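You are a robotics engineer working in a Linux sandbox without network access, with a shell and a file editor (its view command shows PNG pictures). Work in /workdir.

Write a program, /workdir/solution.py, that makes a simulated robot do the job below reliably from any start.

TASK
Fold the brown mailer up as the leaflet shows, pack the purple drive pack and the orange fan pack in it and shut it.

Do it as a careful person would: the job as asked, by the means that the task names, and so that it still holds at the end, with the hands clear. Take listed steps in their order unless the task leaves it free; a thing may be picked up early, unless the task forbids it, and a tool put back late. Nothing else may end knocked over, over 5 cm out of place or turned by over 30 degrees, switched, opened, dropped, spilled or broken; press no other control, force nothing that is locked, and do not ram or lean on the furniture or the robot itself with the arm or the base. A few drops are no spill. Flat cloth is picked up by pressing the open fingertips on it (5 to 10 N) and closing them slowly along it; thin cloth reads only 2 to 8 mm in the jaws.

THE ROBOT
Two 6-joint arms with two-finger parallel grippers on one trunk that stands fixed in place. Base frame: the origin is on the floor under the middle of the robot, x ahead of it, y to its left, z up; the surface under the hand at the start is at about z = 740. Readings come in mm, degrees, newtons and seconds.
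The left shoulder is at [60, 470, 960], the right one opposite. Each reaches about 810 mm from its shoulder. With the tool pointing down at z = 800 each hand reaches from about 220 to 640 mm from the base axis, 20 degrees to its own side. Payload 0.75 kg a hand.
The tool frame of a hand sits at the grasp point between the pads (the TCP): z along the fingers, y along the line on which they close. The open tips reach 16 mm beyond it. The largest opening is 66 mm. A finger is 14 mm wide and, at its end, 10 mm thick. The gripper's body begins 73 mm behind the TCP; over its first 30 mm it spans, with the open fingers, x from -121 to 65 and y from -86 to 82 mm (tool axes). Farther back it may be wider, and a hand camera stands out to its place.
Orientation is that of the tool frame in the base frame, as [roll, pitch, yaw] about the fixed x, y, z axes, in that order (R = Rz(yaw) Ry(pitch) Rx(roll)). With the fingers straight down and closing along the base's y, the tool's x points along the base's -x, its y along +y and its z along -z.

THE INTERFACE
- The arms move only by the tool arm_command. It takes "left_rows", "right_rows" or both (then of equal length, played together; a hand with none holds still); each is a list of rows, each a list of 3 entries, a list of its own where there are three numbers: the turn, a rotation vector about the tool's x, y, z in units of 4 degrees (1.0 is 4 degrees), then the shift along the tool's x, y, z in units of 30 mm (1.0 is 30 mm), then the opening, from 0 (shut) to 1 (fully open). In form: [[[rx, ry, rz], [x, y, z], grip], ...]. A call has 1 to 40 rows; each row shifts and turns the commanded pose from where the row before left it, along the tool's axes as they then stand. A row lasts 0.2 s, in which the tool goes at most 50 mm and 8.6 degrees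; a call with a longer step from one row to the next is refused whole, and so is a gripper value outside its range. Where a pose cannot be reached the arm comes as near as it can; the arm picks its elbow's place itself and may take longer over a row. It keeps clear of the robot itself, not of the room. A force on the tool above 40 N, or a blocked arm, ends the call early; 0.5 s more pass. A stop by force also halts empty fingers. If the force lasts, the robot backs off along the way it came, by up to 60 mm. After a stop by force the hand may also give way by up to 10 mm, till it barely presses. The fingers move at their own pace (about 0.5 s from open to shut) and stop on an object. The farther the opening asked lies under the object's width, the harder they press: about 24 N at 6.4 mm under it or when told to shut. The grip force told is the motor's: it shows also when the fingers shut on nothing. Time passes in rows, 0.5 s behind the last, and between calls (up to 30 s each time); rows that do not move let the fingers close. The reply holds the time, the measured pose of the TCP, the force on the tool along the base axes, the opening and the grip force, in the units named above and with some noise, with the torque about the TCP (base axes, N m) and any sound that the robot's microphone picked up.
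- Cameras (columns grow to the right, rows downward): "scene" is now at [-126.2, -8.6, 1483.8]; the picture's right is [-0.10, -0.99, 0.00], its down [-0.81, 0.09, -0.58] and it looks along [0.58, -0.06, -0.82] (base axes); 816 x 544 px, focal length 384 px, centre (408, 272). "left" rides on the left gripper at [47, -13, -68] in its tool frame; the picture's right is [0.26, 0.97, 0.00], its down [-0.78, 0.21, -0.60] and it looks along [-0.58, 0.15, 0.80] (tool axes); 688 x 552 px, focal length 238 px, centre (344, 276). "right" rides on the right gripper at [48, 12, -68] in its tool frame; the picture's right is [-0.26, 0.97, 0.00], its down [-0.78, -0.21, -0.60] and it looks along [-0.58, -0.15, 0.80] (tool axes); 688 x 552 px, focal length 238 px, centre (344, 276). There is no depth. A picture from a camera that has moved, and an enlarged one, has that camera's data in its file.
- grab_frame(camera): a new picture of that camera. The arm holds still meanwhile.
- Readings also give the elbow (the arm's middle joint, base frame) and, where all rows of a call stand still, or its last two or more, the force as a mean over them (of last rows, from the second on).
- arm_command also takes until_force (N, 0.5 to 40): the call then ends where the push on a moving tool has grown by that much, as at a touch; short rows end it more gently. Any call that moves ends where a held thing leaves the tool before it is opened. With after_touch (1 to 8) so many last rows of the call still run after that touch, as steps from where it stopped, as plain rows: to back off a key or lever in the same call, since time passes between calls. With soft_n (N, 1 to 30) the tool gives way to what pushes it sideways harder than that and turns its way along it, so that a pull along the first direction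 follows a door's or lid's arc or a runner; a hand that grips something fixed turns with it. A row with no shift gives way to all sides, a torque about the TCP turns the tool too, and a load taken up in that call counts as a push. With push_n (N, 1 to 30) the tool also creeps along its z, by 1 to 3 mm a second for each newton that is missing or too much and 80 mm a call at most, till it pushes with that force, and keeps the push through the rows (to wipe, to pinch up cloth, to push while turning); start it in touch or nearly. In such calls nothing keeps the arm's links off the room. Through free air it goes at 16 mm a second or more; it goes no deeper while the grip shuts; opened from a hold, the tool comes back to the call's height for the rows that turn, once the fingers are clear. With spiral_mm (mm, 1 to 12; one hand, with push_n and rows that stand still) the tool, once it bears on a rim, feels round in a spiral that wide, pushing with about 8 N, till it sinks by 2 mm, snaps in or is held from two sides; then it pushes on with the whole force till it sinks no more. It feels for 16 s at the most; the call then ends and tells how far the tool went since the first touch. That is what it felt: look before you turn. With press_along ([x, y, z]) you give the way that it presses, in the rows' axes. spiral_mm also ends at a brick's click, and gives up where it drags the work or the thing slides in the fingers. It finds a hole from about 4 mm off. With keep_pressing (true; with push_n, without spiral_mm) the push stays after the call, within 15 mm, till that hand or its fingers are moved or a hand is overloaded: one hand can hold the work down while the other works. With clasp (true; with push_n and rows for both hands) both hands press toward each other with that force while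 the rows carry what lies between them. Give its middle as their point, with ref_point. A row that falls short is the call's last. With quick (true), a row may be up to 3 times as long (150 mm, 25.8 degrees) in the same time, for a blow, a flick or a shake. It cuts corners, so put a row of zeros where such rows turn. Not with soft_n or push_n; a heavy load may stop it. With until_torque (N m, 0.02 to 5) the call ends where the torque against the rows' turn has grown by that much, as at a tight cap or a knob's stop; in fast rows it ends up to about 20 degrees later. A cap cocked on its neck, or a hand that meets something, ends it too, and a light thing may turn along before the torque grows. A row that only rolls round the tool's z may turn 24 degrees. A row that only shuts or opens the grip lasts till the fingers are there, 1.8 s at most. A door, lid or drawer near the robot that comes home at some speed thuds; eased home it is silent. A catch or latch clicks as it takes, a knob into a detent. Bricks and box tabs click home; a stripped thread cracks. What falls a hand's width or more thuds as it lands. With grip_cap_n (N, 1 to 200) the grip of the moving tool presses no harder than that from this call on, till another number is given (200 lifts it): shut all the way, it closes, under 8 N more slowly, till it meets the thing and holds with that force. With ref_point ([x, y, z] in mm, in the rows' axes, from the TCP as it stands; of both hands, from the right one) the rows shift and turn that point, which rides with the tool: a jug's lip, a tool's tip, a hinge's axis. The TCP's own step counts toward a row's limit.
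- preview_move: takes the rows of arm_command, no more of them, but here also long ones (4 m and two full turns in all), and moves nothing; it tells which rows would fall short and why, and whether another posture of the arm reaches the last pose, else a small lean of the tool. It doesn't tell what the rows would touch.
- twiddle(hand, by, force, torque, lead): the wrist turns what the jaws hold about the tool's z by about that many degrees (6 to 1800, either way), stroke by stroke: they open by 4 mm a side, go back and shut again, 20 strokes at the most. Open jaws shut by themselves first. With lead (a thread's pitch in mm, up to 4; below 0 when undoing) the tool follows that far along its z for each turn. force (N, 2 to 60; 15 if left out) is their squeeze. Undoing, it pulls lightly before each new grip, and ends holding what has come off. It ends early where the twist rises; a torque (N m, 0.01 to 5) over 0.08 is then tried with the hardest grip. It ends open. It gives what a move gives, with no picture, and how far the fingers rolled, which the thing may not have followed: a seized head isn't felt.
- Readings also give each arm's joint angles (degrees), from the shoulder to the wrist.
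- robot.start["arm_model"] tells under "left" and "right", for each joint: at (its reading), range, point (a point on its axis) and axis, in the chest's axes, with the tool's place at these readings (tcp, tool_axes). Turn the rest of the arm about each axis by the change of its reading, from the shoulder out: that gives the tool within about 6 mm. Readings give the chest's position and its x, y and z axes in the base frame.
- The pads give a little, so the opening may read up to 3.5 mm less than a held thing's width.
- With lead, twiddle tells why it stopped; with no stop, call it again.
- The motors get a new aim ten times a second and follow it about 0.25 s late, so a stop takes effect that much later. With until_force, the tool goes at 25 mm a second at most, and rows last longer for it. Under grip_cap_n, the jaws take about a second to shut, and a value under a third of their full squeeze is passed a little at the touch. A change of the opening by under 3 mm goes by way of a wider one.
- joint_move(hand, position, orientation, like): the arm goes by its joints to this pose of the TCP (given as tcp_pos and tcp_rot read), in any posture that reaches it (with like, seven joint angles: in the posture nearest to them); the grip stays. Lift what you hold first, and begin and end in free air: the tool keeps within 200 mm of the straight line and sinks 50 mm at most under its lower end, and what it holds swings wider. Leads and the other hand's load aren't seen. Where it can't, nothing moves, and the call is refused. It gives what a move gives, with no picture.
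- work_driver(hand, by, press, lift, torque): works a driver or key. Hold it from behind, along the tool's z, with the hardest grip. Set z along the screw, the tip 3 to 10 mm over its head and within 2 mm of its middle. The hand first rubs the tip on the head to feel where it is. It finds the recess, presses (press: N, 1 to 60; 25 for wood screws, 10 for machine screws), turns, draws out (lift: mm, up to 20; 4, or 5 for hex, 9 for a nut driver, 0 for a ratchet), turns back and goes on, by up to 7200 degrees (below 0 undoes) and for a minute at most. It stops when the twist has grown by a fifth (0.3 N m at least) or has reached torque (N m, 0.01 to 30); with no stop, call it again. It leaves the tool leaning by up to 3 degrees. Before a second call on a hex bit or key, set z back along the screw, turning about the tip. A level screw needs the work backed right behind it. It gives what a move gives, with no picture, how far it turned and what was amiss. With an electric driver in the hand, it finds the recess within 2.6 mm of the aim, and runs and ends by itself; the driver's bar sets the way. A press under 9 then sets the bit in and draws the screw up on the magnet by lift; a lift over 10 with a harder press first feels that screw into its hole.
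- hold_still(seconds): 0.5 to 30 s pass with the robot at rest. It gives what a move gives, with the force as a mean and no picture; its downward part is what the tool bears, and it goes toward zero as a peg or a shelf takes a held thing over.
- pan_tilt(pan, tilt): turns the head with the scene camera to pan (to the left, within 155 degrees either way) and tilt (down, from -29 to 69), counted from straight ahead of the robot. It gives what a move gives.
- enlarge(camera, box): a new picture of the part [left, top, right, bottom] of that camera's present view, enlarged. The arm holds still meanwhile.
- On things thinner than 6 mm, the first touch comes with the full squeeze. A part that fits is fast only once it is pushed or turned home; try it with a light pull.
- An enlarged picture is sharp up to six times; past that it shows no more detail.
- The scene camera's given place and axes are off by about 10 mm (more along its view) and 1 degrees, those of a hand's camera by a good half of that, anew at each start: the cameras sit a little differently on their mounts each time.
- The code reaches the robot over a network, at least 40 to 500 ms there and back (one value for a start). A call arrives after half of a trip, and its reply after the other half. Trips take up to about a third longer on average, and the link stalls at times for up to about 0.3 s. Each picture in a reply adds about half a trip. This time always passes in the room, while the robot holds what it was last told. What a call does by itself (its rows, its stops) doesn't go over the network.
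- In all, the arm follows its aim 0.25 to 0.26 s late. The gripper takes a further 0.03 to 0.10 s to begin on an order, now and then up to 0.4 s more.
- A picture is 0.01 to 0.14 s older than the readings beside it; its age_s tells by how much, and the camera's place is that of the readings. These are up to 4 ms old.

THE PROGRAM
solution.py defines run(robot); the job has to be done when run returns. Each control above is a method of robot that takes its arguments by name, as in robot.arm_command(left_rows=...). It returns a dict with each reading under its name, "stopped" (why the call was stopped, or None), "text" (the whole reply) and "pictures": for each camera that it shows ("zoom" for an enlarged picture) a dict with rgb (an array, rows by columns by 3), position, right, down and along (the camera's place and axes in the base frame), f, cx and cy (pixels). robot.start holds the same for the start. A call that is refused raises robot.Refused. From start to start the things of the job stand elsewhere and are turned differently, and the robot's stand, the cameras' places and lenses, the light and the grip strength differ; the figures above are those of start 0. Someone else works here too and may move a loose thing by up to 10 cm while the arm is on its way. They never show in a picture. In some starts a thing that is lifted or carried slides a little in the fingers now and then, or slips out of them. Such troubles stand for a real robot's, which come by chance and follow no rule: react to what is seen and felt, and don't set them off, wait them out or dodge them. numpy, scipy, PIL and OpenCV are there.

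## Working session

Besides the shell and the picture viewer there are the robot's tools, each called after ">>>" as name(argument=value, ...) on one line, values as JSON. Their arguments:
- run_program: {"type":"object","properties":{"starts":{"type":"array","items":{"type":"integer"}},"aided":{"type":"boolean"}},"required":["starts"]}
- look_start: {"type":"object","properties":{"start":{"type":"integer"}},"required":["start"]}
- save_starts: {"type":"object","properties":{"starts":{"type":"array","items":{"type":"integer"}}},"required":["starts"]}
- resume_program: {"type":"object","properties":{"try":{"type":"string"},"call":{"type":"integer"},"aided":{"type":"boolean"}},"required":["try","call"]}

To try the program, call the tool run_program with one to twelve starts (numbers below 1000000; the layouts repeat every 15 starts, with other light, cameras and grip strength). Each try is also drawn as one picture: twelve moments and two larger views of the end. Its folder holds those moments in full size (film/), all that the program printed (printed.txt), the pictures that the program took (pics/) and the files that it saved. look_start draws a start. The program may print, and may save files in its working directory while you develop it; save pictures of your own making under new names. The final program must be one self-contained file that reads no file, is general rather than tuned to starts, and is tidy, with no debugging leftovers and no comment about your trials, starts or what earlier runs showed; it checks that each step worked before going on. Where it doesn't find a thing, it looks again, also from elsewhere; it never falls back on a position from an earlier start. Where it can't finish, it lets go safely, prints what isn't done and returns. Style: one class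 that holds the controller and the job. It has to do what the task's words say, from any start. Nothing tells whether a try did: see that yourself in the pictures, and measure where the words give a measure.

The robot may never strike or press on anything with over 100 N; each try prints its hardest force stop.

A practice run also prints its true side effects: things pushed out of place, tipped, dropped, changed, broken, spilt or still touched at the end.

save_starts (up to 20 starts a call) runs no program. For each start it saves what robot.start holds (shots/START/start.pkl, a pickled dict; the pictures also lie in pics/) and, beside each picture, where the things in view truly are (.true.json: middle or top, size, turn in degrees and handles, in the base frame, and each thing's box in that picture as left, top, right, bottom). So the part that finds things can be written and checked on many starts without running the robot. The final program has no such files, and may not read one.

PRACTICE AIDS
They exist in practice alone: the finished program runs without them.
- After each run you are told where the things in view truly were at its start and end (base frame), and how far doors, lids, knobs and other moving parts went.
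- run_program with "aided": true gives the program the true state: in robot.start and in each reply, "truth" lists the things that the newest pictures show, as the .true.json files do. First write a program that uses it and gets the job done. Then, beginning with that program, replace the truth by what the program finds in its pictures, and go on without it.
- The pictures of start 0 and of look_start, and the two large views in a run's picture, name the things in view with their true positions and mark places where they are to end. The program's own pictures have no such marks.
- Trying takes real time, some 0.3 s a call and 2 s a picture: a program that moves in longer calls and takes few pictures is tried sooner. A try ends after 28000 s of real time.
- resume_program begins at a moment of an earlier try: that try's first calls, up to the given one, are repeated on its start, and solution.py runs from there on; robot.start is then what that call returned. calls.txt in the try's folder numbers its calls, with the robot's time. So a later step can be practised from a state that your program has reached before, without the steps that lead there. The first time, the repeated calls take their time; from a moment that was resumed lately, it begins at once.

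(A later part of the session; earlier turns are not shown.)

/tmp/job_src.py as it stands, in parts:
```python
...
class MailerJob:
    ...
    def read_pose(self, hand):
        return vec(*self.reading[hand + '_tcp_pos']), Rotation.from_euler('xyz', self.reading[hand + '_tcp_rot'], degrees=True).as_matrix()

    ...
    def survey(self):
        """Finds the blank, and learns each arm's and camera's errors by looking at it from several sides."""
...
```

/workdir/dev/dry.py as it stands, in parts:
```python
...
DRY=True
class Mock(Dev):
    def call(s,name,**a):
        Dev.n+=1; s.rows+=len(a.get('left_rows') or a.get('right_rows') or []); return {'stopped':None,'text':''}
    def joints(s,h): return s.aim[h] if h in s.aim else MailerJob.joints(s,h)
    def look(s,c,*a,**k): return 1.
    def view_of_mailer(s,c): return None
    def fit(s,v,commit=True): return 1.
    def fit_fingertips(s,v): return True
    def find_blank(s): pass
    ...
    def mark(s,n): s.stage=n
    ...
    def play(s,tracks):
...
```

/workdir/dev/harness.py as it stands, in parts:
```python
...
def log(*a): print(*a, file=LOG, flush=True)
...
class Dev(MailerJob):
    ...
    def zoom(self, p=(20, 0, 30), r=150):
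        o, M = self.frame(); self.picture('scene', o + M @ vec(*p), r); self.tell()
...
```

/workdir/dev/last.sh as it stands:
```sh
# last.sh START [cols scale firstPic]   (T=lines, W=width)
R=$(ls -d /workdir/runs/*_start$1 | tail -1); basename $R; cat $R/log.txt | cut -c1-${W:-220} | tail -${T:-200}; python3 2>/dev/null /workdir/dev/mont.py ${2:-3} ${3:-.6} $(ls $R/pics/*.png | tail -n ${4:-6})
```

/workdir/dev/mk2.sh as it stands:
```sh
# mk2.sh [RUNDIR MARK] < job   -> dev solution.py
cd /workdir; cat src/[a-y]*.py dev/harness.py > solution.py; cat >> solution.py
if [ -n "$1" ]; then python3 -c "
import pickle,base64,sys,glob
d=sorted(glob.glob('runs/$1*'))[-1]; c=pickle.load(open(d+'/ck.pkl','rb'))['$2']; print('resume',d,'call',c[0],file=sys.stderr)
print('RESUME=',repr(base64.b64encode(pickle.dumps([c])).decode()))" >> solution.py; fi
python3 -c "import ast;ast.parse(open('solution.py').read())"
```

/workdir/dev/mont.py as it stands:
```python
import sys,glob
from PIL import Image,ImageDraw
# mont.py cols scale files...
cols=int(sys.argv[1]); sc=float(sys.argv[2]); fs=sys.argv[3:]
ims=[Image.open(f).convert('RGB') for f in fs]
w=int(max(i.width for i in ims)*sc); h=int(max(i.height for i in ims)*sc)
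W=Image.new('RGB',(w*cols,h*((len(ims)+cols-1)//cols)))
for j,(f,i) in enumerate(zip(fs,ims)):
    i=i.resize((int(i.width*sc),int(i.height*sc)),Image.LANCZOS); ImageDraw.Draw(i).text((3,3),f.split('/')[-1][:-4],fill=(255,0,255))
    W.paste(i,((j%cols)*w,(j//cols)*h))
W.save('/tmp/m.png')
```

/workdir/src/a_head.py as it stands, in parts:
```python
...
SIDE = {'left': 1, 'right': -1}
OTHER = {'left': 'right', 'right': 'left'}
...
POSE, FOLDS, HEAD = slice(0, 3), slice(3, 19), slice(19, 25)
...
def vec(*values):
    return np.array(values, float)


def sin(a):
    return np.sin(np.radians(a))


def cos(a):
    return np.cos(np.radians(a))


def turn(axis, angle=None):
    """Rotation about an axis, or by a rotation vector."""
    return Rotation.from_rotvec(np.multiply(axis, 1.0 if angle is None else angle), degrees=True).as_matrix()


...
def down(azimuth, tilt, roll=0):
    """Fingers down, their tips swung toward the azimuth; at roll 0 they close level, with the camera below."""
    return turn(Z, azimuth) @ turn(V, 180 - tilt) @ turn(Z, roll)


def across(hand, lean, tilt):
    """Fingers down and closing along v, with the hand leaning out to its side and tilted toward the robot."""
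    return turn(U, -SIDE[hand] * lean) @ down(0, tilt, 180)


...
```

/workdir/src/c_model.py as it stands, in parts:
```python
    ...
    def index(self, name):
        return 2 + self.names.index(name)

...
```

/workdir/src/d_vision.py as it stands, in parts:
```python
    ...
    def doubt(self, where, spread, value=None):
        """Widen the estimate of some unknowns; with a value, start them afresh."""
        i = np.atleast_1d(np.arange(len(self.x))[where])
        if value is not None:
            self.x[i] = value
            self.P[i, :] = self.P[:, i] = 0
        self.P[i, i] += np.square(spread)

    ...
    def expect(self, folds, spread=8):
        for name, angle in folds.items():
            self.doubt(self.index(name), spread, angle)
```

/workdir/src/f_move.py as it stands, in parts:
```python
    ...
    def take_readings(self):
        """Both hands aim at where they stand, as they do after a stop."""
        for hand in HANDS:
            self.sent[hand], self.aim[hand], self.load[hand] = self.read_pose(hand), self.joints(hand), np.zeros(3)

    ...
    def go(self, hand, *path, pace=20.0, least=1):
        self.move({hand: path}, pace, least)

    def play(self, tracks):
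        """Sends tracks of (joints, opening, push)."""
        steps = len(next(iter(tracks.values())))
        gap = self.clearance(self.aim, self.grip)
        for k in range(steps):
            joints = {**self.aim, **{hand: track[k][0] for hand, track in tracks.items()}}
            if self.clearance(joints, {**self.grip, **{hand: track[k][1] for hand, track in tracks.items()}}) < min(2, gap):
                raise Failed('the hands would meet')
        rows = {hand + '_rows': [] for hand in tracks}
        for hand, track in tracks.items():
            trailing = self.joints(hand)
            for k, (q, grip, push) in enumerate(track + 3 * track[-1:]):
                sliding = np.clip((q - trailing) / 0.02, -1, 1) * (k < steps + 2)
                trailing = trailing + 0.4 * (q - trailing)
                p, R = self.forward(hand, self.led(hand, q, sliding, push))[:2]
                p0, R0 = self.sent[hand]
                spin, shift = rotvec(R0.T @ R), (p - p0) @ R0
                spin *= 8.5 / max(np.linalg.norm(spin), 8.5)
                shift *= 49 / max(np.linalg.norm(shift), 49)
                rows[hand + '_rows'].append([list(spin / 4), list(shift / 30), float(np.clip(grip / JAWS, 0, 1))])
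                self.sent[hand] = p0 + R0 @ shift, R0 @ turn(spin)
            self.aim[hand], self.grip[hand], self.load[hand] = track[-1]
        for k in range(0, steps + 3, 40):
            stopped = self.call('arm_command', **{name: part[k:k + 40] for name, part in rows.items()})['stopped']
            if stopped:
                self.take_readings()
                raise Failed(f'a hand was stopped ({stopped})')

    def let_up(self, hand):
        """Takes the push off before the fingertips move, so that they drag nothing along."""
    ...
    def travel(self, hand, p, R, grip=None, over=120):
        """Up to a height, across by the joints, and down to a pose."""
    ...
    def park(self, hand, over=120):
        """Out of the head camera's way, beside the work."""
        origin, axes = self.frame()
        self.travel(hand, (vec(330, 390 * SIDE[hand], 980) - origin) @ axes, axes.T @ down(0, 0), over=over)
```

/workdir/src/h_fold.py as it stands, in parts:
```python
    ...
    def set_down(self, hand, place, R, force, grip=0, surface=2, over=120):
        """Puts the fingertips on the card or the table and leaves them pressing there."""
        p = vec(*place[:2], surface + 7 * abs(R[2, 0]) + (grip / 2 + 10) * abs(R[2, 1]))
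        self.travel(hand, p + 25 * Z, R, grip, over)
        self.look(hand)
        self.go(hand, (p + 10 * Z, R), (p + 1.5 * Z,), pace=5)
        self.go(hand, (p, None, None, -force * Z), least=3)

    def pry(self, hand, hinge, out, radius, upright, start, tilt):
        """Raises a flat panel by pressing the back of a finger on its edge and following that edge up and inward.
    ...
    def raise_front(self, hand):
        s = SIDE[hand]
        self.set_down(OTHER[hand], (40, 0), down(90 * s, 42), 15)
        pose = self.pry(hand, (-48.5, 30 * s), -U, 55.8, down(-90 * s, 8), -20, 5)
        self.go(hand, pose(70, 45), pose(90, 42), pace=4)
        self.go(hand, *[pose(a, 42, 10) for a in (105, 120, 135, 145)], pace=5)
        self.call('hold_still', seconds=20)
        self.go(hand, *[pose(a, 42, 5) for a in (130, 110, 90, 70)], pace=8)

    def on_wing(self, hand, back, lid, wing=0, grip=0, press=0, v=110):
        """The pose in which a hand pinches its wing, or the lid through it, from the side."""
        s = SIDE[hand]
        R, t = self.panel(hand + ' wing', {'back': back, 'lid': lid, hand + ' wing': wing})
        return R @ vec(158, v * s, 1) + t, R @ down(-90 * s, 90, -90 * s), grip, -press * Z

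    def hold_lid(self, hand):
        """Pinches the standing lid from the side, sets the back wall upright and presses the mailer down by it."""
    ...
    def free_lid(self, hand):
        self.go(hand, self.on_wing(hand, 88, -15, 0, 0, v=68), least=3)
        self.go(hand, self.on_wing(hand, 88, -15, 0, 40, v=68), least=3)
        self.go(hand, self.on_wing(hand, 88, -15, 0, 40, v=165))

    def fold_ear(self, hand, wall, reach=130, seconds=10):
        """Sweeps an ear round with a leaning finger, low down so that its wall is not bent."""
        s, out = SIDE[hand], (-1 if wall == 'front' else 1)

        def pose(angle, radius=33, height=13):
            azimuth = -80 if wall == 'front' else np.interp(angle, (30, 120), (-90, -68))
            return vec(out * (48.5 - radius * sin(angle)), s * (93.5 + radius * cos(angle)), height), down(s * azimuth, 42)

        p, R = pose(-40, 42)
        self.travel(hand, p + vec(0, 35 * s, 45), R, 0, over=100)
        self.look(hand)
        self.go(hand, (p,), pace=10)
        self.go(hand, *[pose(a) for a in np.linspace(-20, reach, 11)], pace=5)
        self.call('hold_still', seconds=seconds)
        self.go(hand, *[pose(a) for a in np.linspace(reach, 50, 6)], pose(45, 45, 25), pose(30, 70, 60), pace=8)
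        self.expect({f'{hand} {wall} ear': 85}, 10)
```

>>> resume_program(try="033_start10", call=162, aided=true)

```text
start 10: the program ran to its end; ended at 557 s after 27 calls; force stops 0; side effects: return box lid is still touched; return box right dust is still touched; return box left side is still touched; return box left inner is still touched; picture: runs/035_start10/film.png
truly, at the start (base frame, mm): brown mailer middle [392.0, 6.0, 741.0], turned -96.0 degrees; purple drive pack middle [620.0, 278.0, 748.0], turned 66.0 degrees; brown mailer inside top [396.0, 6.0, 742.0], turned -96.0 degrees; orange fan pack middle [399.0, -386.0, 748.0], turned 79.0 degrees; brown mailer right front ear middle [306.0, -100.0, 741.0], turned to -0.0 degrees (shut 90.0, open 0.0); brown mailer right wall top middle [376.0, -147.0, 741.0], turned to -0.0 degrees (shut 90.0, open 0.0); brown mailer right inner wall middle [373.0, -177.0, 741.0], turned to -0.0 degrees (shut 90.0, open 0.0); brown mailer right outer wall middle [379.0, -117.0, 741.0], turned to -0.0 degrees (shut 90.0, open 0.0); brown mailer right back ear middle [455.0, -115.0, 741.0], turned to 0.0 degrees (shut 90.0, open 0.0); brown mailer front wall middle [316.0, 14.0, 741.0], turned to 0.0 degrees (shut 90.0, open 0.0); brown mailer back wall middle [468.0, -2.0, 741.0], turned to -0.0 degrees (shut 90.0, open 0.0); brown mailer right lid wing middle [533.0, -117.0, 741.0], turned to 0.0 degrees (shut 90.0, open 0.0); brown mailer lid middle [543.0, -10.0, 741.0], turned to -0.0 degrees (shut 90.0, open 0.0); brown mailer left front ear middle [330.0, 128.0, 741.0], turned to -0.0 degrees (shut 90.0, open 0.0); brown mailer left outer wall middle [405.0, 130.0, 741.0],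 turned to -0.0 degrees (shut 90.0, open 0.0); black adapter pack middle [603.0, -237.0, 748.0], turned -55.0 degrees
truly, at the end (base frame, mm): brown mailer middle [383.0, 1.0, 741.0], turned -93.0 degrees; purple drive pack middle [620.0, 278.0, 748.0], turned 66.0 degrees; brown mailer inside top [387.0, 0.0, 742.0], turned -93.0 degrees; orange fan pack middle [399.0, -386.0, 748.0], turned 79.0 degrees; brown mailer left inner wall middle [388.0, 83.0, 774.0], turned to 100.7 degrees (shut 90.0, open 0.0); brown mailer left wall top middle [389.0, 95.0, 798.0], turned to 58.1 degrees (shut 90.0, open 0.0); brown mailer left outer wall middle [389.0, 96.0, 769.0], turned to 89.4 degrees (shut 90.0, open 0.0); brown mailer right lid wing middle [447.0, -112.0, 841.0], turned to -0.3 degrees (shut 90.0, open 0.0); brown mailer left front ear middle [357.0, 96.0, 771.0], turned to 89.3 degrees (shut 90.0, open 0.0); brown mailer left back ear middle [418.0, 92.0, 768.0], turned to 89.4 degrees (shut 90.0, open 0.0); brown mailer lid middle [453.0, -4.0, 841.0], turned to -19.9 degrees (shut 90.0, open 0.0); brown mailer right back ear middle [407.0, -95.0, 768.0], turned to 87.5 degrees (shut 90.0, open 0.0); brown mailer left lid wing middle [460.0, 104.0, 841.0], turned to -0.1 degrees (shut 90.0, open 0.0); brown mailer back wall middle [433.0, -2.0, 769.0], turned to 87.1 degrees (shut 90.0, open 0.0); brown mailer front wall middle [330.0, 4.0, 769.0], turned to 80.8 degrees (shut 90.0, open 0.0); brown mailer tuck flap middle [481.0, -5.0, 907.0], turned to 0.1 degrees (shut 90.0, open 0.0)
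truly, parts that move: brown mailer right front ear turns from 90 (shut) to 0 (open) degrees: -0 at the start, -0 to 83.2 on the way, 83.2 at the end; brown mailer right wall top turns from 90 (shut) to 0 (open) degrees: -0 at the start, -0 to -0 on the way, -0 at the end; brown mailer right inner wall turns from 90 (shut) to 0 (open) degrees: -0 at the start, -0 to -0 on the way, -0 at the end; brown mailer right outer wall turns from 90 (shut) to 0 (open) degrees: -0 at the start, -0 to 0.3 on the way, 0.3 at the end; brown mailer right back ear turns from 90 (shut) to 0 (open) degrees: 0 at the start, 0 to 87.6 on the way, 87.5 at the end; brown mailer front wall turns from 90 (shut) to 0 (open) degrees: 0 at the start, 0 to 80.8 on the way, 80.8 at the end; brown mailer back wall turns from 90 (shut) to 0 (open) degrees: -0 at the start, -0 to 92 on the way, 87.1 at the end; brown mailer right lid wing turns from 90 (shut) to 0 (open) degrees: 0 at the start, -0.3 to 0.1 on the way, -0.3 at the end
```

```bash
cd /workdir; W=170 bash dev/last.sh 10 2 .7 1 | sed 's/Rfe=[0-9]* *//;s/Rbe=[0-9]* *//'
```

```text
035_start10
#166 v0 left 0.82 pose[383.6   4.4  -2.7] d[ 0.1  0.1 -0. ] | base[ 1 -2  1] -0 B=91 lid=-24 Lfe=85 | EST F=83 B=87 lid=-20 Lbe=78 Rbe=79
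#172 l[  0 107  69] e[ 0.1 -2.4  2.6] F[ 1 -2  0] w65.5 | base[ 2 -3  4] -0 tilt3 B=92 lid=-22 Lfe=84 Lbe=89 Lo=68 Lt=64 Li=22 
#173 l[ 0 95 57] e[-0.1 -2.2  3.3] F[ 2 -1  0] w62.5 | base[ 1 -3  1] -0 F=79 B=89 lid=-22 Lfe=85 Lbe=88 Lo=74 Lt=71 Li=21 
#174 l[ 0 84 50] e[ 0.2 -0.5  3.9] F[-1  1  1] w46.0 | base[ 1 -3  1] -0 F=79 B=89 lid=-22 Lfe=92 Lbe=89 Lo=79 Lt=78 Li=22 
#175 l[ 0 82 39] e[ 1.5 -2.   5.1] F[ 1 -1  2] w33.6 | base[ 1 -3  1] -0 F=79 B=89 lid=-22 Lfe=93 Lbe=89 Lo=89 Lt=76 Li=41 
#176 l[ 0 87 30] e[-0.4 -2.9  4.7] F[-1  2  1] w21.8 | base[ 1 -4  1] -0 F=79 B=88 lid=-21 Lfe=92 Lbe=89 Lo=90 Lt=74 Li=75 
== near call 176 t=528
#177 l[ 0 91 28] e[ 0.2 -1.8  3.9] F[ 1 -2  0] w15.9 | base[ 1 -4  1] -0 F=79 B=88 lid=-21 Lfe=89 Lbe=89 Lo=89 Lt=69 Li=95 
#178 l[ 0 92 28] e[-0.5 -1.3  1.6] F[ 2 -3  0] w9.6 | base[ 1 -4  1] -0 F=80 B=88 lid=-21 Lfe=90 Lbe=89 Lo=90 Lt=70 Li=104 
#179 l[ 0 93 28] e[-1.5 -0.6  0. ] F[ 2 -1 -1] w9.6 | base[ 1 -4  1] -0 F=80 B=88 lid=-21 Lfe=90 Lbe=89 Lo=90 Lt=69 Li=109 
#180 l[ 0 93 28] e[-0.9 -1.7  1.7] F[ 1 -3  0] w9.6 | base[ 1 -4  1] -0 F=80 B=88 lid=-21 Lfe=90 Lbe=89 Lo=90 Lt=68 Li=108 
#181 l[ 0 93 16] e[-1.3 -1.1  2. ] F[-3  2 -1] w9.5 | base[ 1 -4  1] -0 F=80 B=88 lid=-21 Lfe=90 Lbe=90 Lo=90 Lt=67 Li=112 
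#182 l[ 0 93 16] e[-1.6 -1.7  2.4] F[-2  1 -1] w5.8 | base[ 1 -4  1] -0 F=80 B=88 lid=-21 Lfe=90 Lbe=90 Lo=90 Lt=67 Li=113 
#183 l[ 0 88 28] e[-1.2 -2.3  1.5] F[ 0  1 -2] w18.8 | base[ 1 -4  1] -0 F=80 B=88 lid=-21 Lfe=89 Lbe=89 Lo=90 Lt=61 Li=98 
tried A
#184 l[ 0 94 30] e[-1.6 -2.7  0. ] F[ 2 -2  0] w6.1 | base[ 1 -4  1] -0 F=80 B=88 lid=-20 Lfe=90 Lbe=90 Lo=90 Lt=64 Li=116 
#185 l[ 0 94 14] e[-0.1 -2.1  6.8] F[-2  2  2] w6.3 | base[ 1 -4  1] -0 F=81 B=87 lid=-20 Lfe=90 Lbe=90 Lo=90 Lt=67 Li=113 
#186 l[ 0 88 28] e[-1.2 -1.9  1.1] F[ 2 -2  0] w18.7 | base[ 1 -3  1] -0 F=81 B=88 lid=-20 Lfe=89 Lbe=89 Lo=89 Lt=60 Li=99 
tried B
#187 l[ 0 93 16] e[ 0.7 -2.5 10.6] F[-5  5 10] w5.5 | base[ 1 -4  1] -0 F=81 B=87 lid=-20 Lfe=90 Lbe=90 Lo=90 Lt=66 Li=114 
#188 l[ 0 93 16] e[ 0.  -1.4 10. ] F[-4  5  8] w5.7 | base[ 0 -3  1] -0 F=81 B=87 lid=-20 Lfe=90 Lbe=90 Lo=90 Lt=59 Li=120 
#189 l[ 0 88 28] e[-0.9 -2.1  1. ] F[ 2 -1  1] w19.1 | base[ 0 -3  1] -0 F=81 B=87 lid=-20 Lfe=89 Lbe=89 Lo=90 Lt=58 Li=101 
tried C
```

```bash
cd /workdir; cat > /tmp/job.py <<'E'
def job(j):
    h,o,s='left','right',1
    def at(v,z,lean,w):
        return vec(0,s*(v+w/2*cos(lean)),z-w/2*sin(lean)),turn(Z,s*max(lean-8,0)*.8)@across(h,lean,5),w
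    def test(n):
        j.go(h,at(81,28,0,19),least=3); log('tried',n)
        if j.A['left top']+j.A['left inner']>172: 
            j.go(h,(vec(0,90*s,90),)); j.park(h); j.park(o); j.zoom((0,60,50),120); j.mark('side1'); return True
    j.go(h,at(84,28,0,14),pace=2)
    j.verbose=False
    j.go(h,at(94.5,28,0,0),least=4)
    j.free_lid(o)
    j.travel(o,(-75,-40,35),down(80,30),0,over=120)
    j.verbose=True
    j.go(o,(vec(-62,-40,35),),(vec(-58,-40,35),),pace=3)
    j.go(h,at(84,28,0,15),least=3)
    j.go(o,(vec(-56,-40,35),),pace=3)
    j.go(h,at(89,28,0,9.5),least=3)
    j.go(h,at(94.5,26,0,0),least=4)
    if test('A'): return
    j.go(h,at(91.5,30,0,7),least=4); j.go(h,at(91.5,14,0,7),pace=2)
    if test('B'): return
E
bash dev/mk2.sh 035 near < /tmp/job.py; python3 dev/dry.py 2>&1 | tail -1
```

```text
[384.   4.  -3.] 29s  resume runs/035_start10 call 176
```

>>> resume_program(try="035_start10", call=176, aided=true)

```text
start 10: the program ran to its end; ended at 570 s after 17 calls; force stops 0; side effects: return box front is still touched; return box left side is still touched; return box left inner is still touched; picture: runs/036_start10/film.png
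truly, at the start (base frame, mm): brown mailer middle [392.0, 6.0, 741.0], turned -96.0 degrees; purple drive pack middle [620.0, 278.0, 748.0], turned 66.0 degrees; brown mailer inside top [396.0, 6.0, 742.0], turned -96.0 degrees; orange fan pack middle [399.0, -386.0, 748.0], turned 79.0 degrees; brown mailer right front ear middle [306.0, -100.0, 741.0], turned to -0.0 degrees (shut 90.0, open 0.0); brown mailer right wall top middle [376.0, -147.0, 741.0], turned to -0.0 degrees (shut 90.0, open 0.0); brown mailer right inner wall middle [373.0, -177.0, 741.0], turned to -0.0 degrees (shut 90.0, open 0.0); brown mailer right outer wall middle [379.0, -117.0, 741.0], turned to -0.0 degrees (shut 90.0, open 0.0); brown mailer right back ear middle [455.0, -115.0, 741.0], turned to 0.0 degrees (shut 90.0, open 0.0); brown mailer front wall middle [316.0, 14.0, 741.0], turned to 0.0 degrees (shut 90.0, open 0.0); brown mailer back wall middle [468.0, -2.0, 741.0], turned to -0.0 degrees (shut 90.0, open 0.0); brown mailer right lid wing middle [533.0, -117.0, 741.0], turned to 0.0 degrees (shut 90.0, open 0.0); brown mailer lid middle [543.0, -10.0, 741.0], turned to -0.0 degrees (shut 90.0, open 0.0); brown mailer left front ear middle [330.0, 128.0, 741.0], turned to -0.0 degrees (shut 90.0, open 0.0); brown mailer left outer wall middle [405.0, 130.0, 741.0], turned to -0.0 degrees (shut 90.0, open 0.0); black adapter pack middle [603.0, -237.0, 748.0], turned -55.0 degrees
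truly, at the end (base frame, mm): brown mailer middle [391.0, 6.0, 747.0], turned -93.0 degrees; purple drive pack middle [620.0, 278.0, 748.0], turned 66.0 degrees; brown mailer inside top [395.0, 6.0, 749.0], turned -93.0 degrees; orange fan pack middle [399.0, -386.0, 748.0], turned 79.0 degrees; brown mailer left inner wall middle [394.0, 88.0, 783.0], turned to 100.5 degrees (shut 90.0, open 0.0); brown mailer left outer wall middle [394.0, 101.0, 779.0], turned to 89.5 degrees (shut 90.0, open 0.0); brown mailer left wall top middle [392.0, 98.0, 808.0], turned to 61.8 degrees (shut 90.0, open 0.0); brown mailer left front ear middle [366.0, 100.0, 776.0], turned to 89.4 degrees (shut 90.0, open 0.0); brown mailer left back ear middle [427.0, 97.0, 782.0], turned to 89.3 degrees (shut 90.0, open 0.0); brown mailer front wall middle [340.0, 8.0, 772.0], turned to 88.1 degrees (shut 90.0, open 0.0); brown mailer right front ear middle [355.0, -89.0, 769.0], turned to 82.7 degrees (shut 90.0, open 0.0); brown mailer back wall middle [443.0, 2.0, 778.0], turned to 79.5 degrees (shut 90.0, open 0.0); brown mailer right back ear middle [416.0, -91.0, 776.0], turned to 87.1 degrees (shut 90.0, open 0.0); brown mailer right outer wall middle [384.0, -118.0, 744.0], turned to 2.1 degrees (shut 90.0, open 0.0); brown mailer left lid wing middle [468.0, 106.0, 855.0], turned to -0.1 degrees (shut 90.0, open 0.0); brown mailer lid middle [461.0, -2.0, 851.0], turned to -12.4 degrees (shut 90.0, open 0.0)
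truly, parts that move: brown mailer right front ear turns from 90 (shut) to 0 (open) degrees: -0 at the start, -0 to 82.7 on the way, 82.7 at the end; brown mailer right wall top turns from 90 (shut) to 0 (open) degrees: -0 at the start, -0.1 to -0 on the way, -0 at the end; brown mailer right inner wall turns from 90 (shut) to 0 (open) degrees: -0 at the start, -0 to -0 on the way, -0 at the end; brown mailer right outer wall turns from 90 (shut) to 0 (open) degrees: -0 at the start, -0 to 2.1 on the way, 2.1 at the end; brown mailer right back ear turns from 90 (shut) to 0 (open) degrees: 0 at the start, 0 to 87.6 on the way, 87.1 at the end; brown mailer front wall turns from 90 (shut) to 0 (open) degrees: 0 at the start, 0 to 88.1 on the way, 88.1 at the end; brown mailer back wall turns from 90 (shut) to 0 (open) degrees: -0 at the start, -0 to 91.8 on the way, 79.5 at the end; brown mailer right lid wing turns from 90 (shut) to 0 (open) degrees: 0 at the start, -0.2 to 0 on the way, 0 at the end
```

```bash
cd /workdir; W=170 bash dev/last.sh 10 2 .7 1 | sed 's/Rfe=[0-9]* *//;s/Rbe=[0-9]* *//'
```

```text
036_start10
#177 l[ 0 91 28] e[ 0.1 -2.5  3.4] F[ 1 -2  0] w14.0 | base[ 1 -4  1] -0 F=80 B=88 lid=-21 Lfe=89 Lbe=89 Lo=89 Lt=72 Li=93 
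#185 r[-58 -40  35] e[-2.   1.3 -0.4] F[-1  2  0] w0.0 | base[ 5 -2  2] 2 F=82 B=81 lid=-13 Lfe=89 Lbe=89 Lo=90 Lt=70 Li=110 
#186 l[ 0 92 28] e[ 0.1 -1.4  2.7] F[1 0 0] w15.3 | base[ 5 -2  1] 2 F=82 B=80 lid=-13 Lfe=89 Lbe=89 Lo=89 Lt=64 Li=101 
#187 r[-56 -40  35] e[-1.7  1.1 -0.6] F[ 0  1 -1] w0.0 | base[ 7 -2  1] 3 F=83 B=80 lid=-13 Lfe=89 Lbe=89 Lo=89 Lt=64 Li=101 
#188 l[ 0 94 28] e[-1.2 -1.2  1. ] F[-2  3  0] w8.4 | base[ 6 -2  1] 3 F=83 B=80 lid=-13 Lfe=89 Lbe=90 Lo=90 Lt=68 Li=109 
#189 l[ 0 94 26] e[ 0.8 -1.4  2.7] F[1 1 0] w5.9 | base[ 6 -3  1] 2 F=84 B=80 lid=-13 Lfe=89 Lbe=90 Lo=90 Lt=68 Li=112 
#190 l[ 0 91 28] e[-0.8 -2.5  2.5] F[ 2 -3  0] w19.3 | base[ 6 -2  1] 2 F=84 B=80 lid=-13 Lfe=89 Lbe=89 Lo=89 Lt=61 Li=98 
tried A
#191 l[ 0 95 30] e[-0.9 -0.8  0.9] F[-1  1  0] w20.1 | base[4 5 1] 2 F=86 B=80 lid=-12 Lfe=89 Lbe=89 Lo=89 Lt=58 Li=98 
#192 l[ 0 95 14] e[-0.5 -0.8  2.1] F[-1  2  0] w6.3 | base[ 5 -1  1] 1 F=85 B=80 lid=-12 Lfe=90 Lbe=90 Lo=90 Lt=67 Li=113 
#193 l[ 0 91 28] e[1.1 0.1 0.6] F[ 1  0 -1] w19.4 | base[7 2 7] -0 tilt4 F=88 B=80 lid=-12 Lfe=89 Lbe=89 Lo=90 Lt=62 Li=100 Ro=2
tried Bls: cannot access '/workdir/runs/036_start10/pics/*.png': No such file or directory
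```

```bash
cd /workdir; python3 - <<'E'
p='src/h_fold.py'; s=open(p).read()
s=s.replace("for a in (105, 120, 135, 145)], pace=5)","for a in (105, 120, 135, 148, 160)], pace=5)")
s=s.replace("for a in (130, 110, 90, 70)], pace=8)","for a in (145, 130, 110, 90, 70)], pace=8)\n        self.expect({'front': 88})")
s+='''
    def raise_back(self, hand):
        """Raises the back wall by the lid's wing, and over-bends it by pressing down on it."""
        s, other = SIDE[hand], OTHER[hand]
        self.set_down(other, (155, -10 * s), down(55 * s, 42), 15)
        pose = self.pry(hand, (155, 87.5 * s), s * V, 46.9, down(0, 20), -12, 10)
        self.go(hand, pose(45, 44, 10), (vec(158, 150 * s, 30),), pace=6)
        self.expect({hand + ' wing': 28})
        R = self.on_wing(hand, 0, 0, 45)[1]
        self.go(hand, (vec(158, 140 * s, 32), R, 36))
        self.go(hand, (vec(158, 114 * s, 21), R, 24), self.on_wing(hand, 0, 0, 45, 18), pace=5)
        self.go(hand, self.on_wing(hand, 0, 0, 45), least=4)
        self.expect({hand + ' wing': 45})
        self.set_down(other, (-5, -30 * s), across(other, 20, 12), 15)
        self.go(hand, *[self.on_wing(hand, a, 0, 45 - a / 2) for a in range(10, 91, 10)], pace=8)
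        self.go(hand, self.on_wing(hand, 90, 0, 0, 0, 5), least=2)
        self.park(other)
        self.go(hand, *[self.on_wing(hand, 90 + a, -0.8 * a, -0.38 * a, 0, 5 - a / 20) for a in range(10, 61, 10)], pace=5)
        self.call('hold_still', seconds=20)
        self.go(hand, *[self.on_wing(hand, *folds) for folds in ((135, -36, -14), (115, -28, -7), (100, -22), (88, -20))], pace=8)
        self.go(hand, self.on_wing(hand, 88, -20, 0, 40), least=4)
        self.go(hand, self.on_wing(hand, 88, -20, 0, 40, v=165))
        self.expect({'back': 86, 'lid': -20, hand + ' wing': 0})

    def astride(self, hand, v, z, lean, opening):
        """The pose over a side wall in which the inner fingertip's pad is at v and z."""
        s = SIDE[hand]
        return (vec(0, s * (v + opening / 2 * cos(lean)), z - opening / 2 * sin(lean)),
                turn(Z, 0.8 * s * max(lean - 8, 0)) @ across(hand, lean, 5), opening)

    def roll_side(self, hand):
        """The inner finger raises the side wall and rolls it over the ears, while the outer finger backs it."""
        s = SIDE[hand]
        self.pry(hand, (0, 156.4 * s), s * V, 55.9, down(0, 8, 180), -15, 5)
        self.go(hand, *[self.astride(hand, *step) for step in (
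            (170, 62, 10, 0), (145, 79, 15, 10), (115, 88, 20, 40), (92, 88, 20, 66), (76, 80, 20, 66), (66, 68, 20, 62),
            (62, 57, 19, 46), (66, 42, 12, 33), (76, 31, 5, 22))], pace=5)
'''
open(p,'w').write(s)
E
cat > /tmp/job.py <<'E'
def job(j):
    if 'RESUME' not in globals(): j.verbose=False; j.survey(); j.mark('survey')
    j.verbose=False
    def look(): j.doubt(POSE,(5,5,2.5)); j.look('scene')
    j.raise_front('right'); j.park('left'); j.park('right'); look(); j.mark('front')
    j.raise_back('left'); j.park('left'); look(); j.mark('back')
    for h,o in (('right','left'),('left','right')):
        j.hold_lid(o); look(); j.fold_ear(h,'back'); j.fold_ear(h,'front'); j.park(h); look()
        if h=='right': j.free_lid(o); j.park(o); look()
    j.mark('ears')
    j.go(o,j.on_wing(o,90,-22,0,0,10,v=68),pace=3)
    j.roll_side(h); j.mark('near'); j.verbose=True
    at=lambda *a: j.astride(h,*a)
    def test(n):
        j.go(h,at(81,28,0,19),least=3); log('tried',n)
        if j.A.get('left top',0)+j.A.get('left inner',0)>172: 
            j.go(h,(vec(0,90,90),)); j.park(h); j.zoom((0,60,50),120); j.mark('side1'); return True
    j.go(h,at(84,28,0,14),pace=2)
    j.go(h,at(89,28,0,9.5),least=3)
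    j.go(h,at(94.5,26,0,0),least=4)
    if test('A'): return
    j.go(h,at(91.5,30,0,7),least=4); j.go(h,at(91.5,14,0,7),pace=2)
    if test('B'): return
E
bash dev/mk2.sh 024 survey < /tmp/job.py; python3 dev/dry.py 2>&1 | tail -1;  python3 dev/dry.py 345,0,0 366,-50,-3
```

```text
[392.  11.  -6.] 298s  hands -0 [715, 881]
(345.0, 0.0, 0.0) 298s  hands -0 [715, 881]; r wrist -2 [630, 688]; l platform -10 [753, 884]; l rail/Lw -1 [754, 884]; r platform -10 [753, 884]; r rail/Rw -1 [754, 884]
(366.0, -50.0, -3.0) 298s  hands -0 [715, 881]; r wrist -2 [630, 688]; l rail/Lw -1 [754, 884]; r platform -1 [753, 884]; r rail/Rw -1 [754, 884]resume runs/024_start10 call 31
```

>>> resume_program(try="024_start10", call=31, aided=true)

```text
start 10: the program ran to its end; ended at 530 s after 129 calls; force stops 0; side effects: return box lid is still touched; return box right dust is still touched; return box left side is still touched; return box left inner is still touched; picture: runs/037_start10/film.png
truly, at the start (base frame, mm): brown mailer middle [392.0, 6.0, 741.0], turned -96.0 degrees; purple drive pack middle [620.0, 278.0, 748.0], turned 66.0 degrees; brown mailer inside top [396.0, 6.0, 742.0], turned -96.0 degrees; orange fan pack middle [399.0, -386.0, 748.0], turned 79.0 degrees; brown mailer right front ear middle [306.0, -100.0, 741.0], turned to -0.0 degrees (shut 90.0, open 0.0); brown mailer right wall top middle [376.0, -147.0, 741.0], turned to -0.0 degrees (shut 90.0, open 0.0); brown mailer right inner wall middle [373.0, -177.0, 741.0], turned to -0.0 degrees (shut 90.0, open 0.0); brown mailer right outer wall middle [379.0, -117.0, 741.0], turned to -0.0 degrees (shut 90.0, open 0.0); brown mailer right back ear middle [455.0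, -115.0, 741.0], turned to 0.0 degrees (shut 90.0, open 0.0); brown mailer front wall middle [316.0, 14.0, 741.0], turned to 0.0 degrees (shut 90.0, open 0.0); brown mailer back wall middle [468.0, -2.0, 741.0], turned to -0.0 degrees (shut 90.0, open 0.0); brown mailer right lid wing middle [533.0, -117.0, 741.0], turned to 0.0 degrees (shut 90.0, open 0.0); brown mailer lid middle [543.0, -10.0, 741.0], turned to -0.0 degrees (shut 90.0, open 0.0); brown mailer left front ear middle [330.0, 128.0, 741.0], turned to -0.0 degrees (shut 90.0, open 0.0); brown mailer left outer wall middle [405.0, 130.0, 741.0], turned to -0.0 degrees (shut 90.0, open 0.0); black adapter pack middle [603.0, -237.0, 748.0], turned -55.0 degrees
truly, at the end (base frame, mm): brown mailer middle [405.0, 1.0, 741.0], turned -95.0 degrees; brown mailer inside top [409.0, 0.0, 742.0], turned -95.0 degrees; orange fan pack middle [399.0, -386.0, 748.0], turned 79.0 degrees; brown mailer left wall top middle [413.0, 94.0, 799.0], turned to 31.4 degrees (shut 90.0, open 0.0); brown mailer left inner wall middle [412.0, 85.0, 775.0], turned to 130.2 degrees (shut 90.0, open 0.0); brown mailer left outer wall middle [413.0, 96.0, 769.0], turned to 90.4 degrees (shut 90.0, open 0.0); brown mailer right lid wing middle [467.0, -114.0, 841.0], turned to 0.2 degrees (shut 90.0, open 0.0); brown mailer left back ear middle [442.0, 91.0, 769.0], turned to 90.0 degrees (shut 90.0, open 0.0); brown mailer left front ear middle [381.0, 97.0, 771.0], turned to 89.9 degrees (shut 90.0, open 0.0); brown mailer right back ear middle [425.0, -96.0, 769.0], turned to 87.9 degrees (shut 90.0, open 0.0); brown mailer lid middle [476.0, -6.0, 840.0], turned to -20.8 degrees (shut 90.0, open 0.0); brown mailer left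 lid wing middle [486.0, 102.0, 841.0], turned to -0.2 degrees (shut 90.0, open 0.0); brown mailer back wall middle [455.0, -4.0, 769.0], turned to 86.2 degrees (shut 90.0, open 0.0); brown mailer front wall middle [351.0, 5.0, 768.0], turned to 79.7 degrees (shut 90.0, open 0.0); brown mailer tuck flap middle [506.0, -9.0, 906.0], turned to 0.2 degrees (shut 90.0, open 0.0); brown mailer right front ear middle [363.0, -91.0, 771.0], turned to 85.0 degrees (shut 90.0, open 0.0)
truly, parts that move: brown mailer right front ear turns from 90 (shut) to 0 (open) degrees: -0 at the start, -27.7 to 143.1 on the way, 85 at the end; brown mailer right wall top turns from 90 (shut) to 0 (open) degrees: -0 at the start, -0 to 0.7 on the way, 0.6 at the end; brown mailer right inner wall turns from 90 (shut) to 0 (open) degrees: -0 at the start, -0 to 0.4 on the way, 0.4 at the end; brown mailer right outer wall turns from 90 (shut) to 0 (open) degrees: -0 at the start, -0 to 0.3 on the way, 0.2 at the end; brown mailer right back ear turns from 90 (shut) to 0 (open) degrees: 0 at the start, -1.1 to 151.1 on the way, 87.9 at the end; brown mailer front wall turns from 90 (shut) to 0 (open) degrees: 0 at the start, 0 to 149.2 on the way, 79.7 at the end; brown mailer back wall turns from 90 (shut) to 0 (open) degrees: -0 at the start, -0 to 146.4 on the way, 86.2 at the end; brown mailer right lid wing turns from 90 (shut) to 0 (open) degrees: 0 at the start, -2.6 to 0.8 on the way, 0.2 at the end
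FAILED a hand was stopped (stopped in row 5 (left hand): the held thing left the tool; the commanded pose is now the measured one)
```

```bash
cd /workdir; W=190 bash dev/last.sh 10 2 .7 2 | grep -v ' v[0-9]* \(left\|right\)'
```

```text
037_start10
#53 v2 scene 0.88 pose[393.1  12.1  -5.9] d[ 1.2  1.2 -0. ] | base[ 0 -5  1] -0 Lfe=-13 | EST F=90
== front call 53 t=166
#90 v6 scene 0.87 pose[398.3   9.2  -4.5] d[ 6.3 -2.7  2.1] | base[ 0 -5  1] -0 Lfe=-13 Lw=-1 | EST B=82 lid=-16
== back call 90 t=289
#98 v8 scene 0.86 pose[400.3   9.1  -4.6] d[ 1.8 -0.5 -0. ] | base[ 0 -5  1] -0 F=89 B=94 lid=-27 Lfe=-13 Lbe=-1 Rbe=-1 | EST lid=-23
#116 v11 scene 0.79 pose[399.3   8.1  -4.7] d[ 0.1  1.  -0. ] | base[ 1 -3  1] -0 F=79 B=92 lid=-26 Lfe=-13 Rbe=88 Rw=-1 | EST F=90 Rfe=83 Rbe=81
#123 v12 scene 0.64 pose[401.8   6.6  -4.5] d[ 2.5 -1.5  0.2] | base[-2 -3  1] 1 Lfe=-13 Rw=-1 | EST F=90 lid=-22 Rfe=83 Rbe=81
#131 v14 scene 0.79 pose[401.4   5.   -4.8] d[-0.6  0.7 -0.4] | base[ 1 -1  1] -0 F=79 B=87 lid=-21 Rfe=85 Rbe=88 | EST F=91 Rbe=82
#149 v17 scene 0.81 pose[403.4   1.9  -4.6] d[ 2.1 -2.8  0.1] | base[1 0 1] -0 F=80 B=87 lid=-21 Lbe=87 Rfe=85 Rbe=88 | EST F=91 Lfe=82 Lbe=83 Rbe=82
== ears call 149 t=497
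== near call 158 t=528
   !! stop 159 stopped in row 5 (left hand): the held thing left the tool; the commanded pose is now the measured one
#159 l[ 1 88 31] e[0. 0. 0.] F[ 3 -3  1] w17.1 | base[ 2 -1  1] -0 F=80 B=86 lid=-21 Lfe=90 Lbe=90 Lo=90 Lt=32 Li=128 Rbe=88
FAILED a hand was stopped (stopped in row 5 (left hand): the held thing left the tool; the commanded pose is now the measured one)
```

```bash
cd /workdir; python3 - <<'E'
p='src/h_fold.py'; s=open(p).read()
a=s.index('        def pose(angle, radius=33, height=13):'); b=s.index("        self.expect({f'{hand} {wall} ear'")
s=s[:a]+'''        def pose(angle, radius=33, height=13):
            p = vec(out * (48.5 - radius * sin(angle)), s * (93.5 + radius * cos(angle)), height)
            if wall == 'back':
                return p, down(s * np.interp(angle, (30, 120), (-90, -68)), 42), 0
            opening = np.interp(angle, (15, 70, 100, 140), (0, 42, 42, 26))
            return p - U * (opening / 2 + min(opening, 5)), down(-90 * s, 42), opening

        p, R, _ = pose(-40, 42)
        self.travel(hand, p + vec(0, 35 * s, 45), R, 0, over=100)
        self.look(hand)
        self.go(hand, (p,), pace=10)
        self.go(hand, *[pose(a) for a in np.linspace(-20, reach, 11)], pace=5)
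        self.call('hold_still', seconds=seconds)
        self.go(hand, *[pose(a) for a in np.linspace(reach, 50, 6)], pose(45, 45, 25), pose(30, 70, 60), pace=8)
'''+s[b:]
open(p,'w').write(s)
p='src/f_move.py'; s=open(p).read()
s=s.replace('''            if stopped:
                self.take_readings()
                raise''','''            if stopped:
                self.take_readings()
                if 'left the tool' in stopped:
                    return self.play({hand: track[-1:] * 2 for hand, track in tracks.items()})
                raise''')
open(p,'w').write(s)
E
cat > /tmp/job.py <<'E'
def job(j):
    r=j.robot.preview_move(left_rows=[[[0,0,0],[0,0,0],.6]]); log(r['text'],[k for k in r],j.sent['left'][0],j.read_pose('left')[0])
    r=j.robot.preview_move(left_rows=[[[0,0,0],[0,0,-30],.6]]); log(r['text']); Dev.n+=2
    j.verbose=False
    def look(): j.doubt(POSE,(5,5,2.5)); j.look('scene')
    for h,o in (('right','left'),('left','right')):
        j.hold_lid(o); look(); j.fold_ear(h,'back'); j.verbose=True; j.fold_ear(h,'front',136); j.verbose=False; j.park(h); look()
        if h=='right': j.free_lid(o); j.park(o); look()
    j.mark('ears')
    j.go(o,j.on_wing(o,90,-22,0,0,10,v=68),pace=3)
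    j.roll_side(h); j.mark('near'); j.verbose=True
    at=lambda *a: j.astride(h,*a)
    def test(n):
        j.go(h,at(81,40,0,19),least=3); log('tried',n)
        if j.A.get('left top',0)+j.A.get('left inner',0)>172: 
            j.go(h,(vec(0,90,90),)); j.park(h); j.zoom((0,60,50),120); j.mark('side1'); return True
    j.go(h,at(94.5,26,0,0),least=4)
    if test('A'): return
    for w in (4,2.5):
        j.go(h,at(93.5-w/2,40,0,w),least=5); j.go(h,at(93.5-w/2,25,0,w)+(-w*0*Z-20*Z,),pace=2)
        j.go(h,(None,None,None,0*Z),least=2)
        if test(w): return
E
bash dev/mk2.sh 037 back < /tmp/job.py; sed -i 's/^class Mock(Dev):/class Mock(Dev):/; s/type(.R.,(),dict(start=S))/type("R",(),dict(start=S,preview_move=lambda **k:dict(text="")))/' dev/dry.py; python3 dev/dry.py 2>&1 | tail -1
```

```text
[398.   9.  -5.] 169s  resume runs/037_start10 call 90
```

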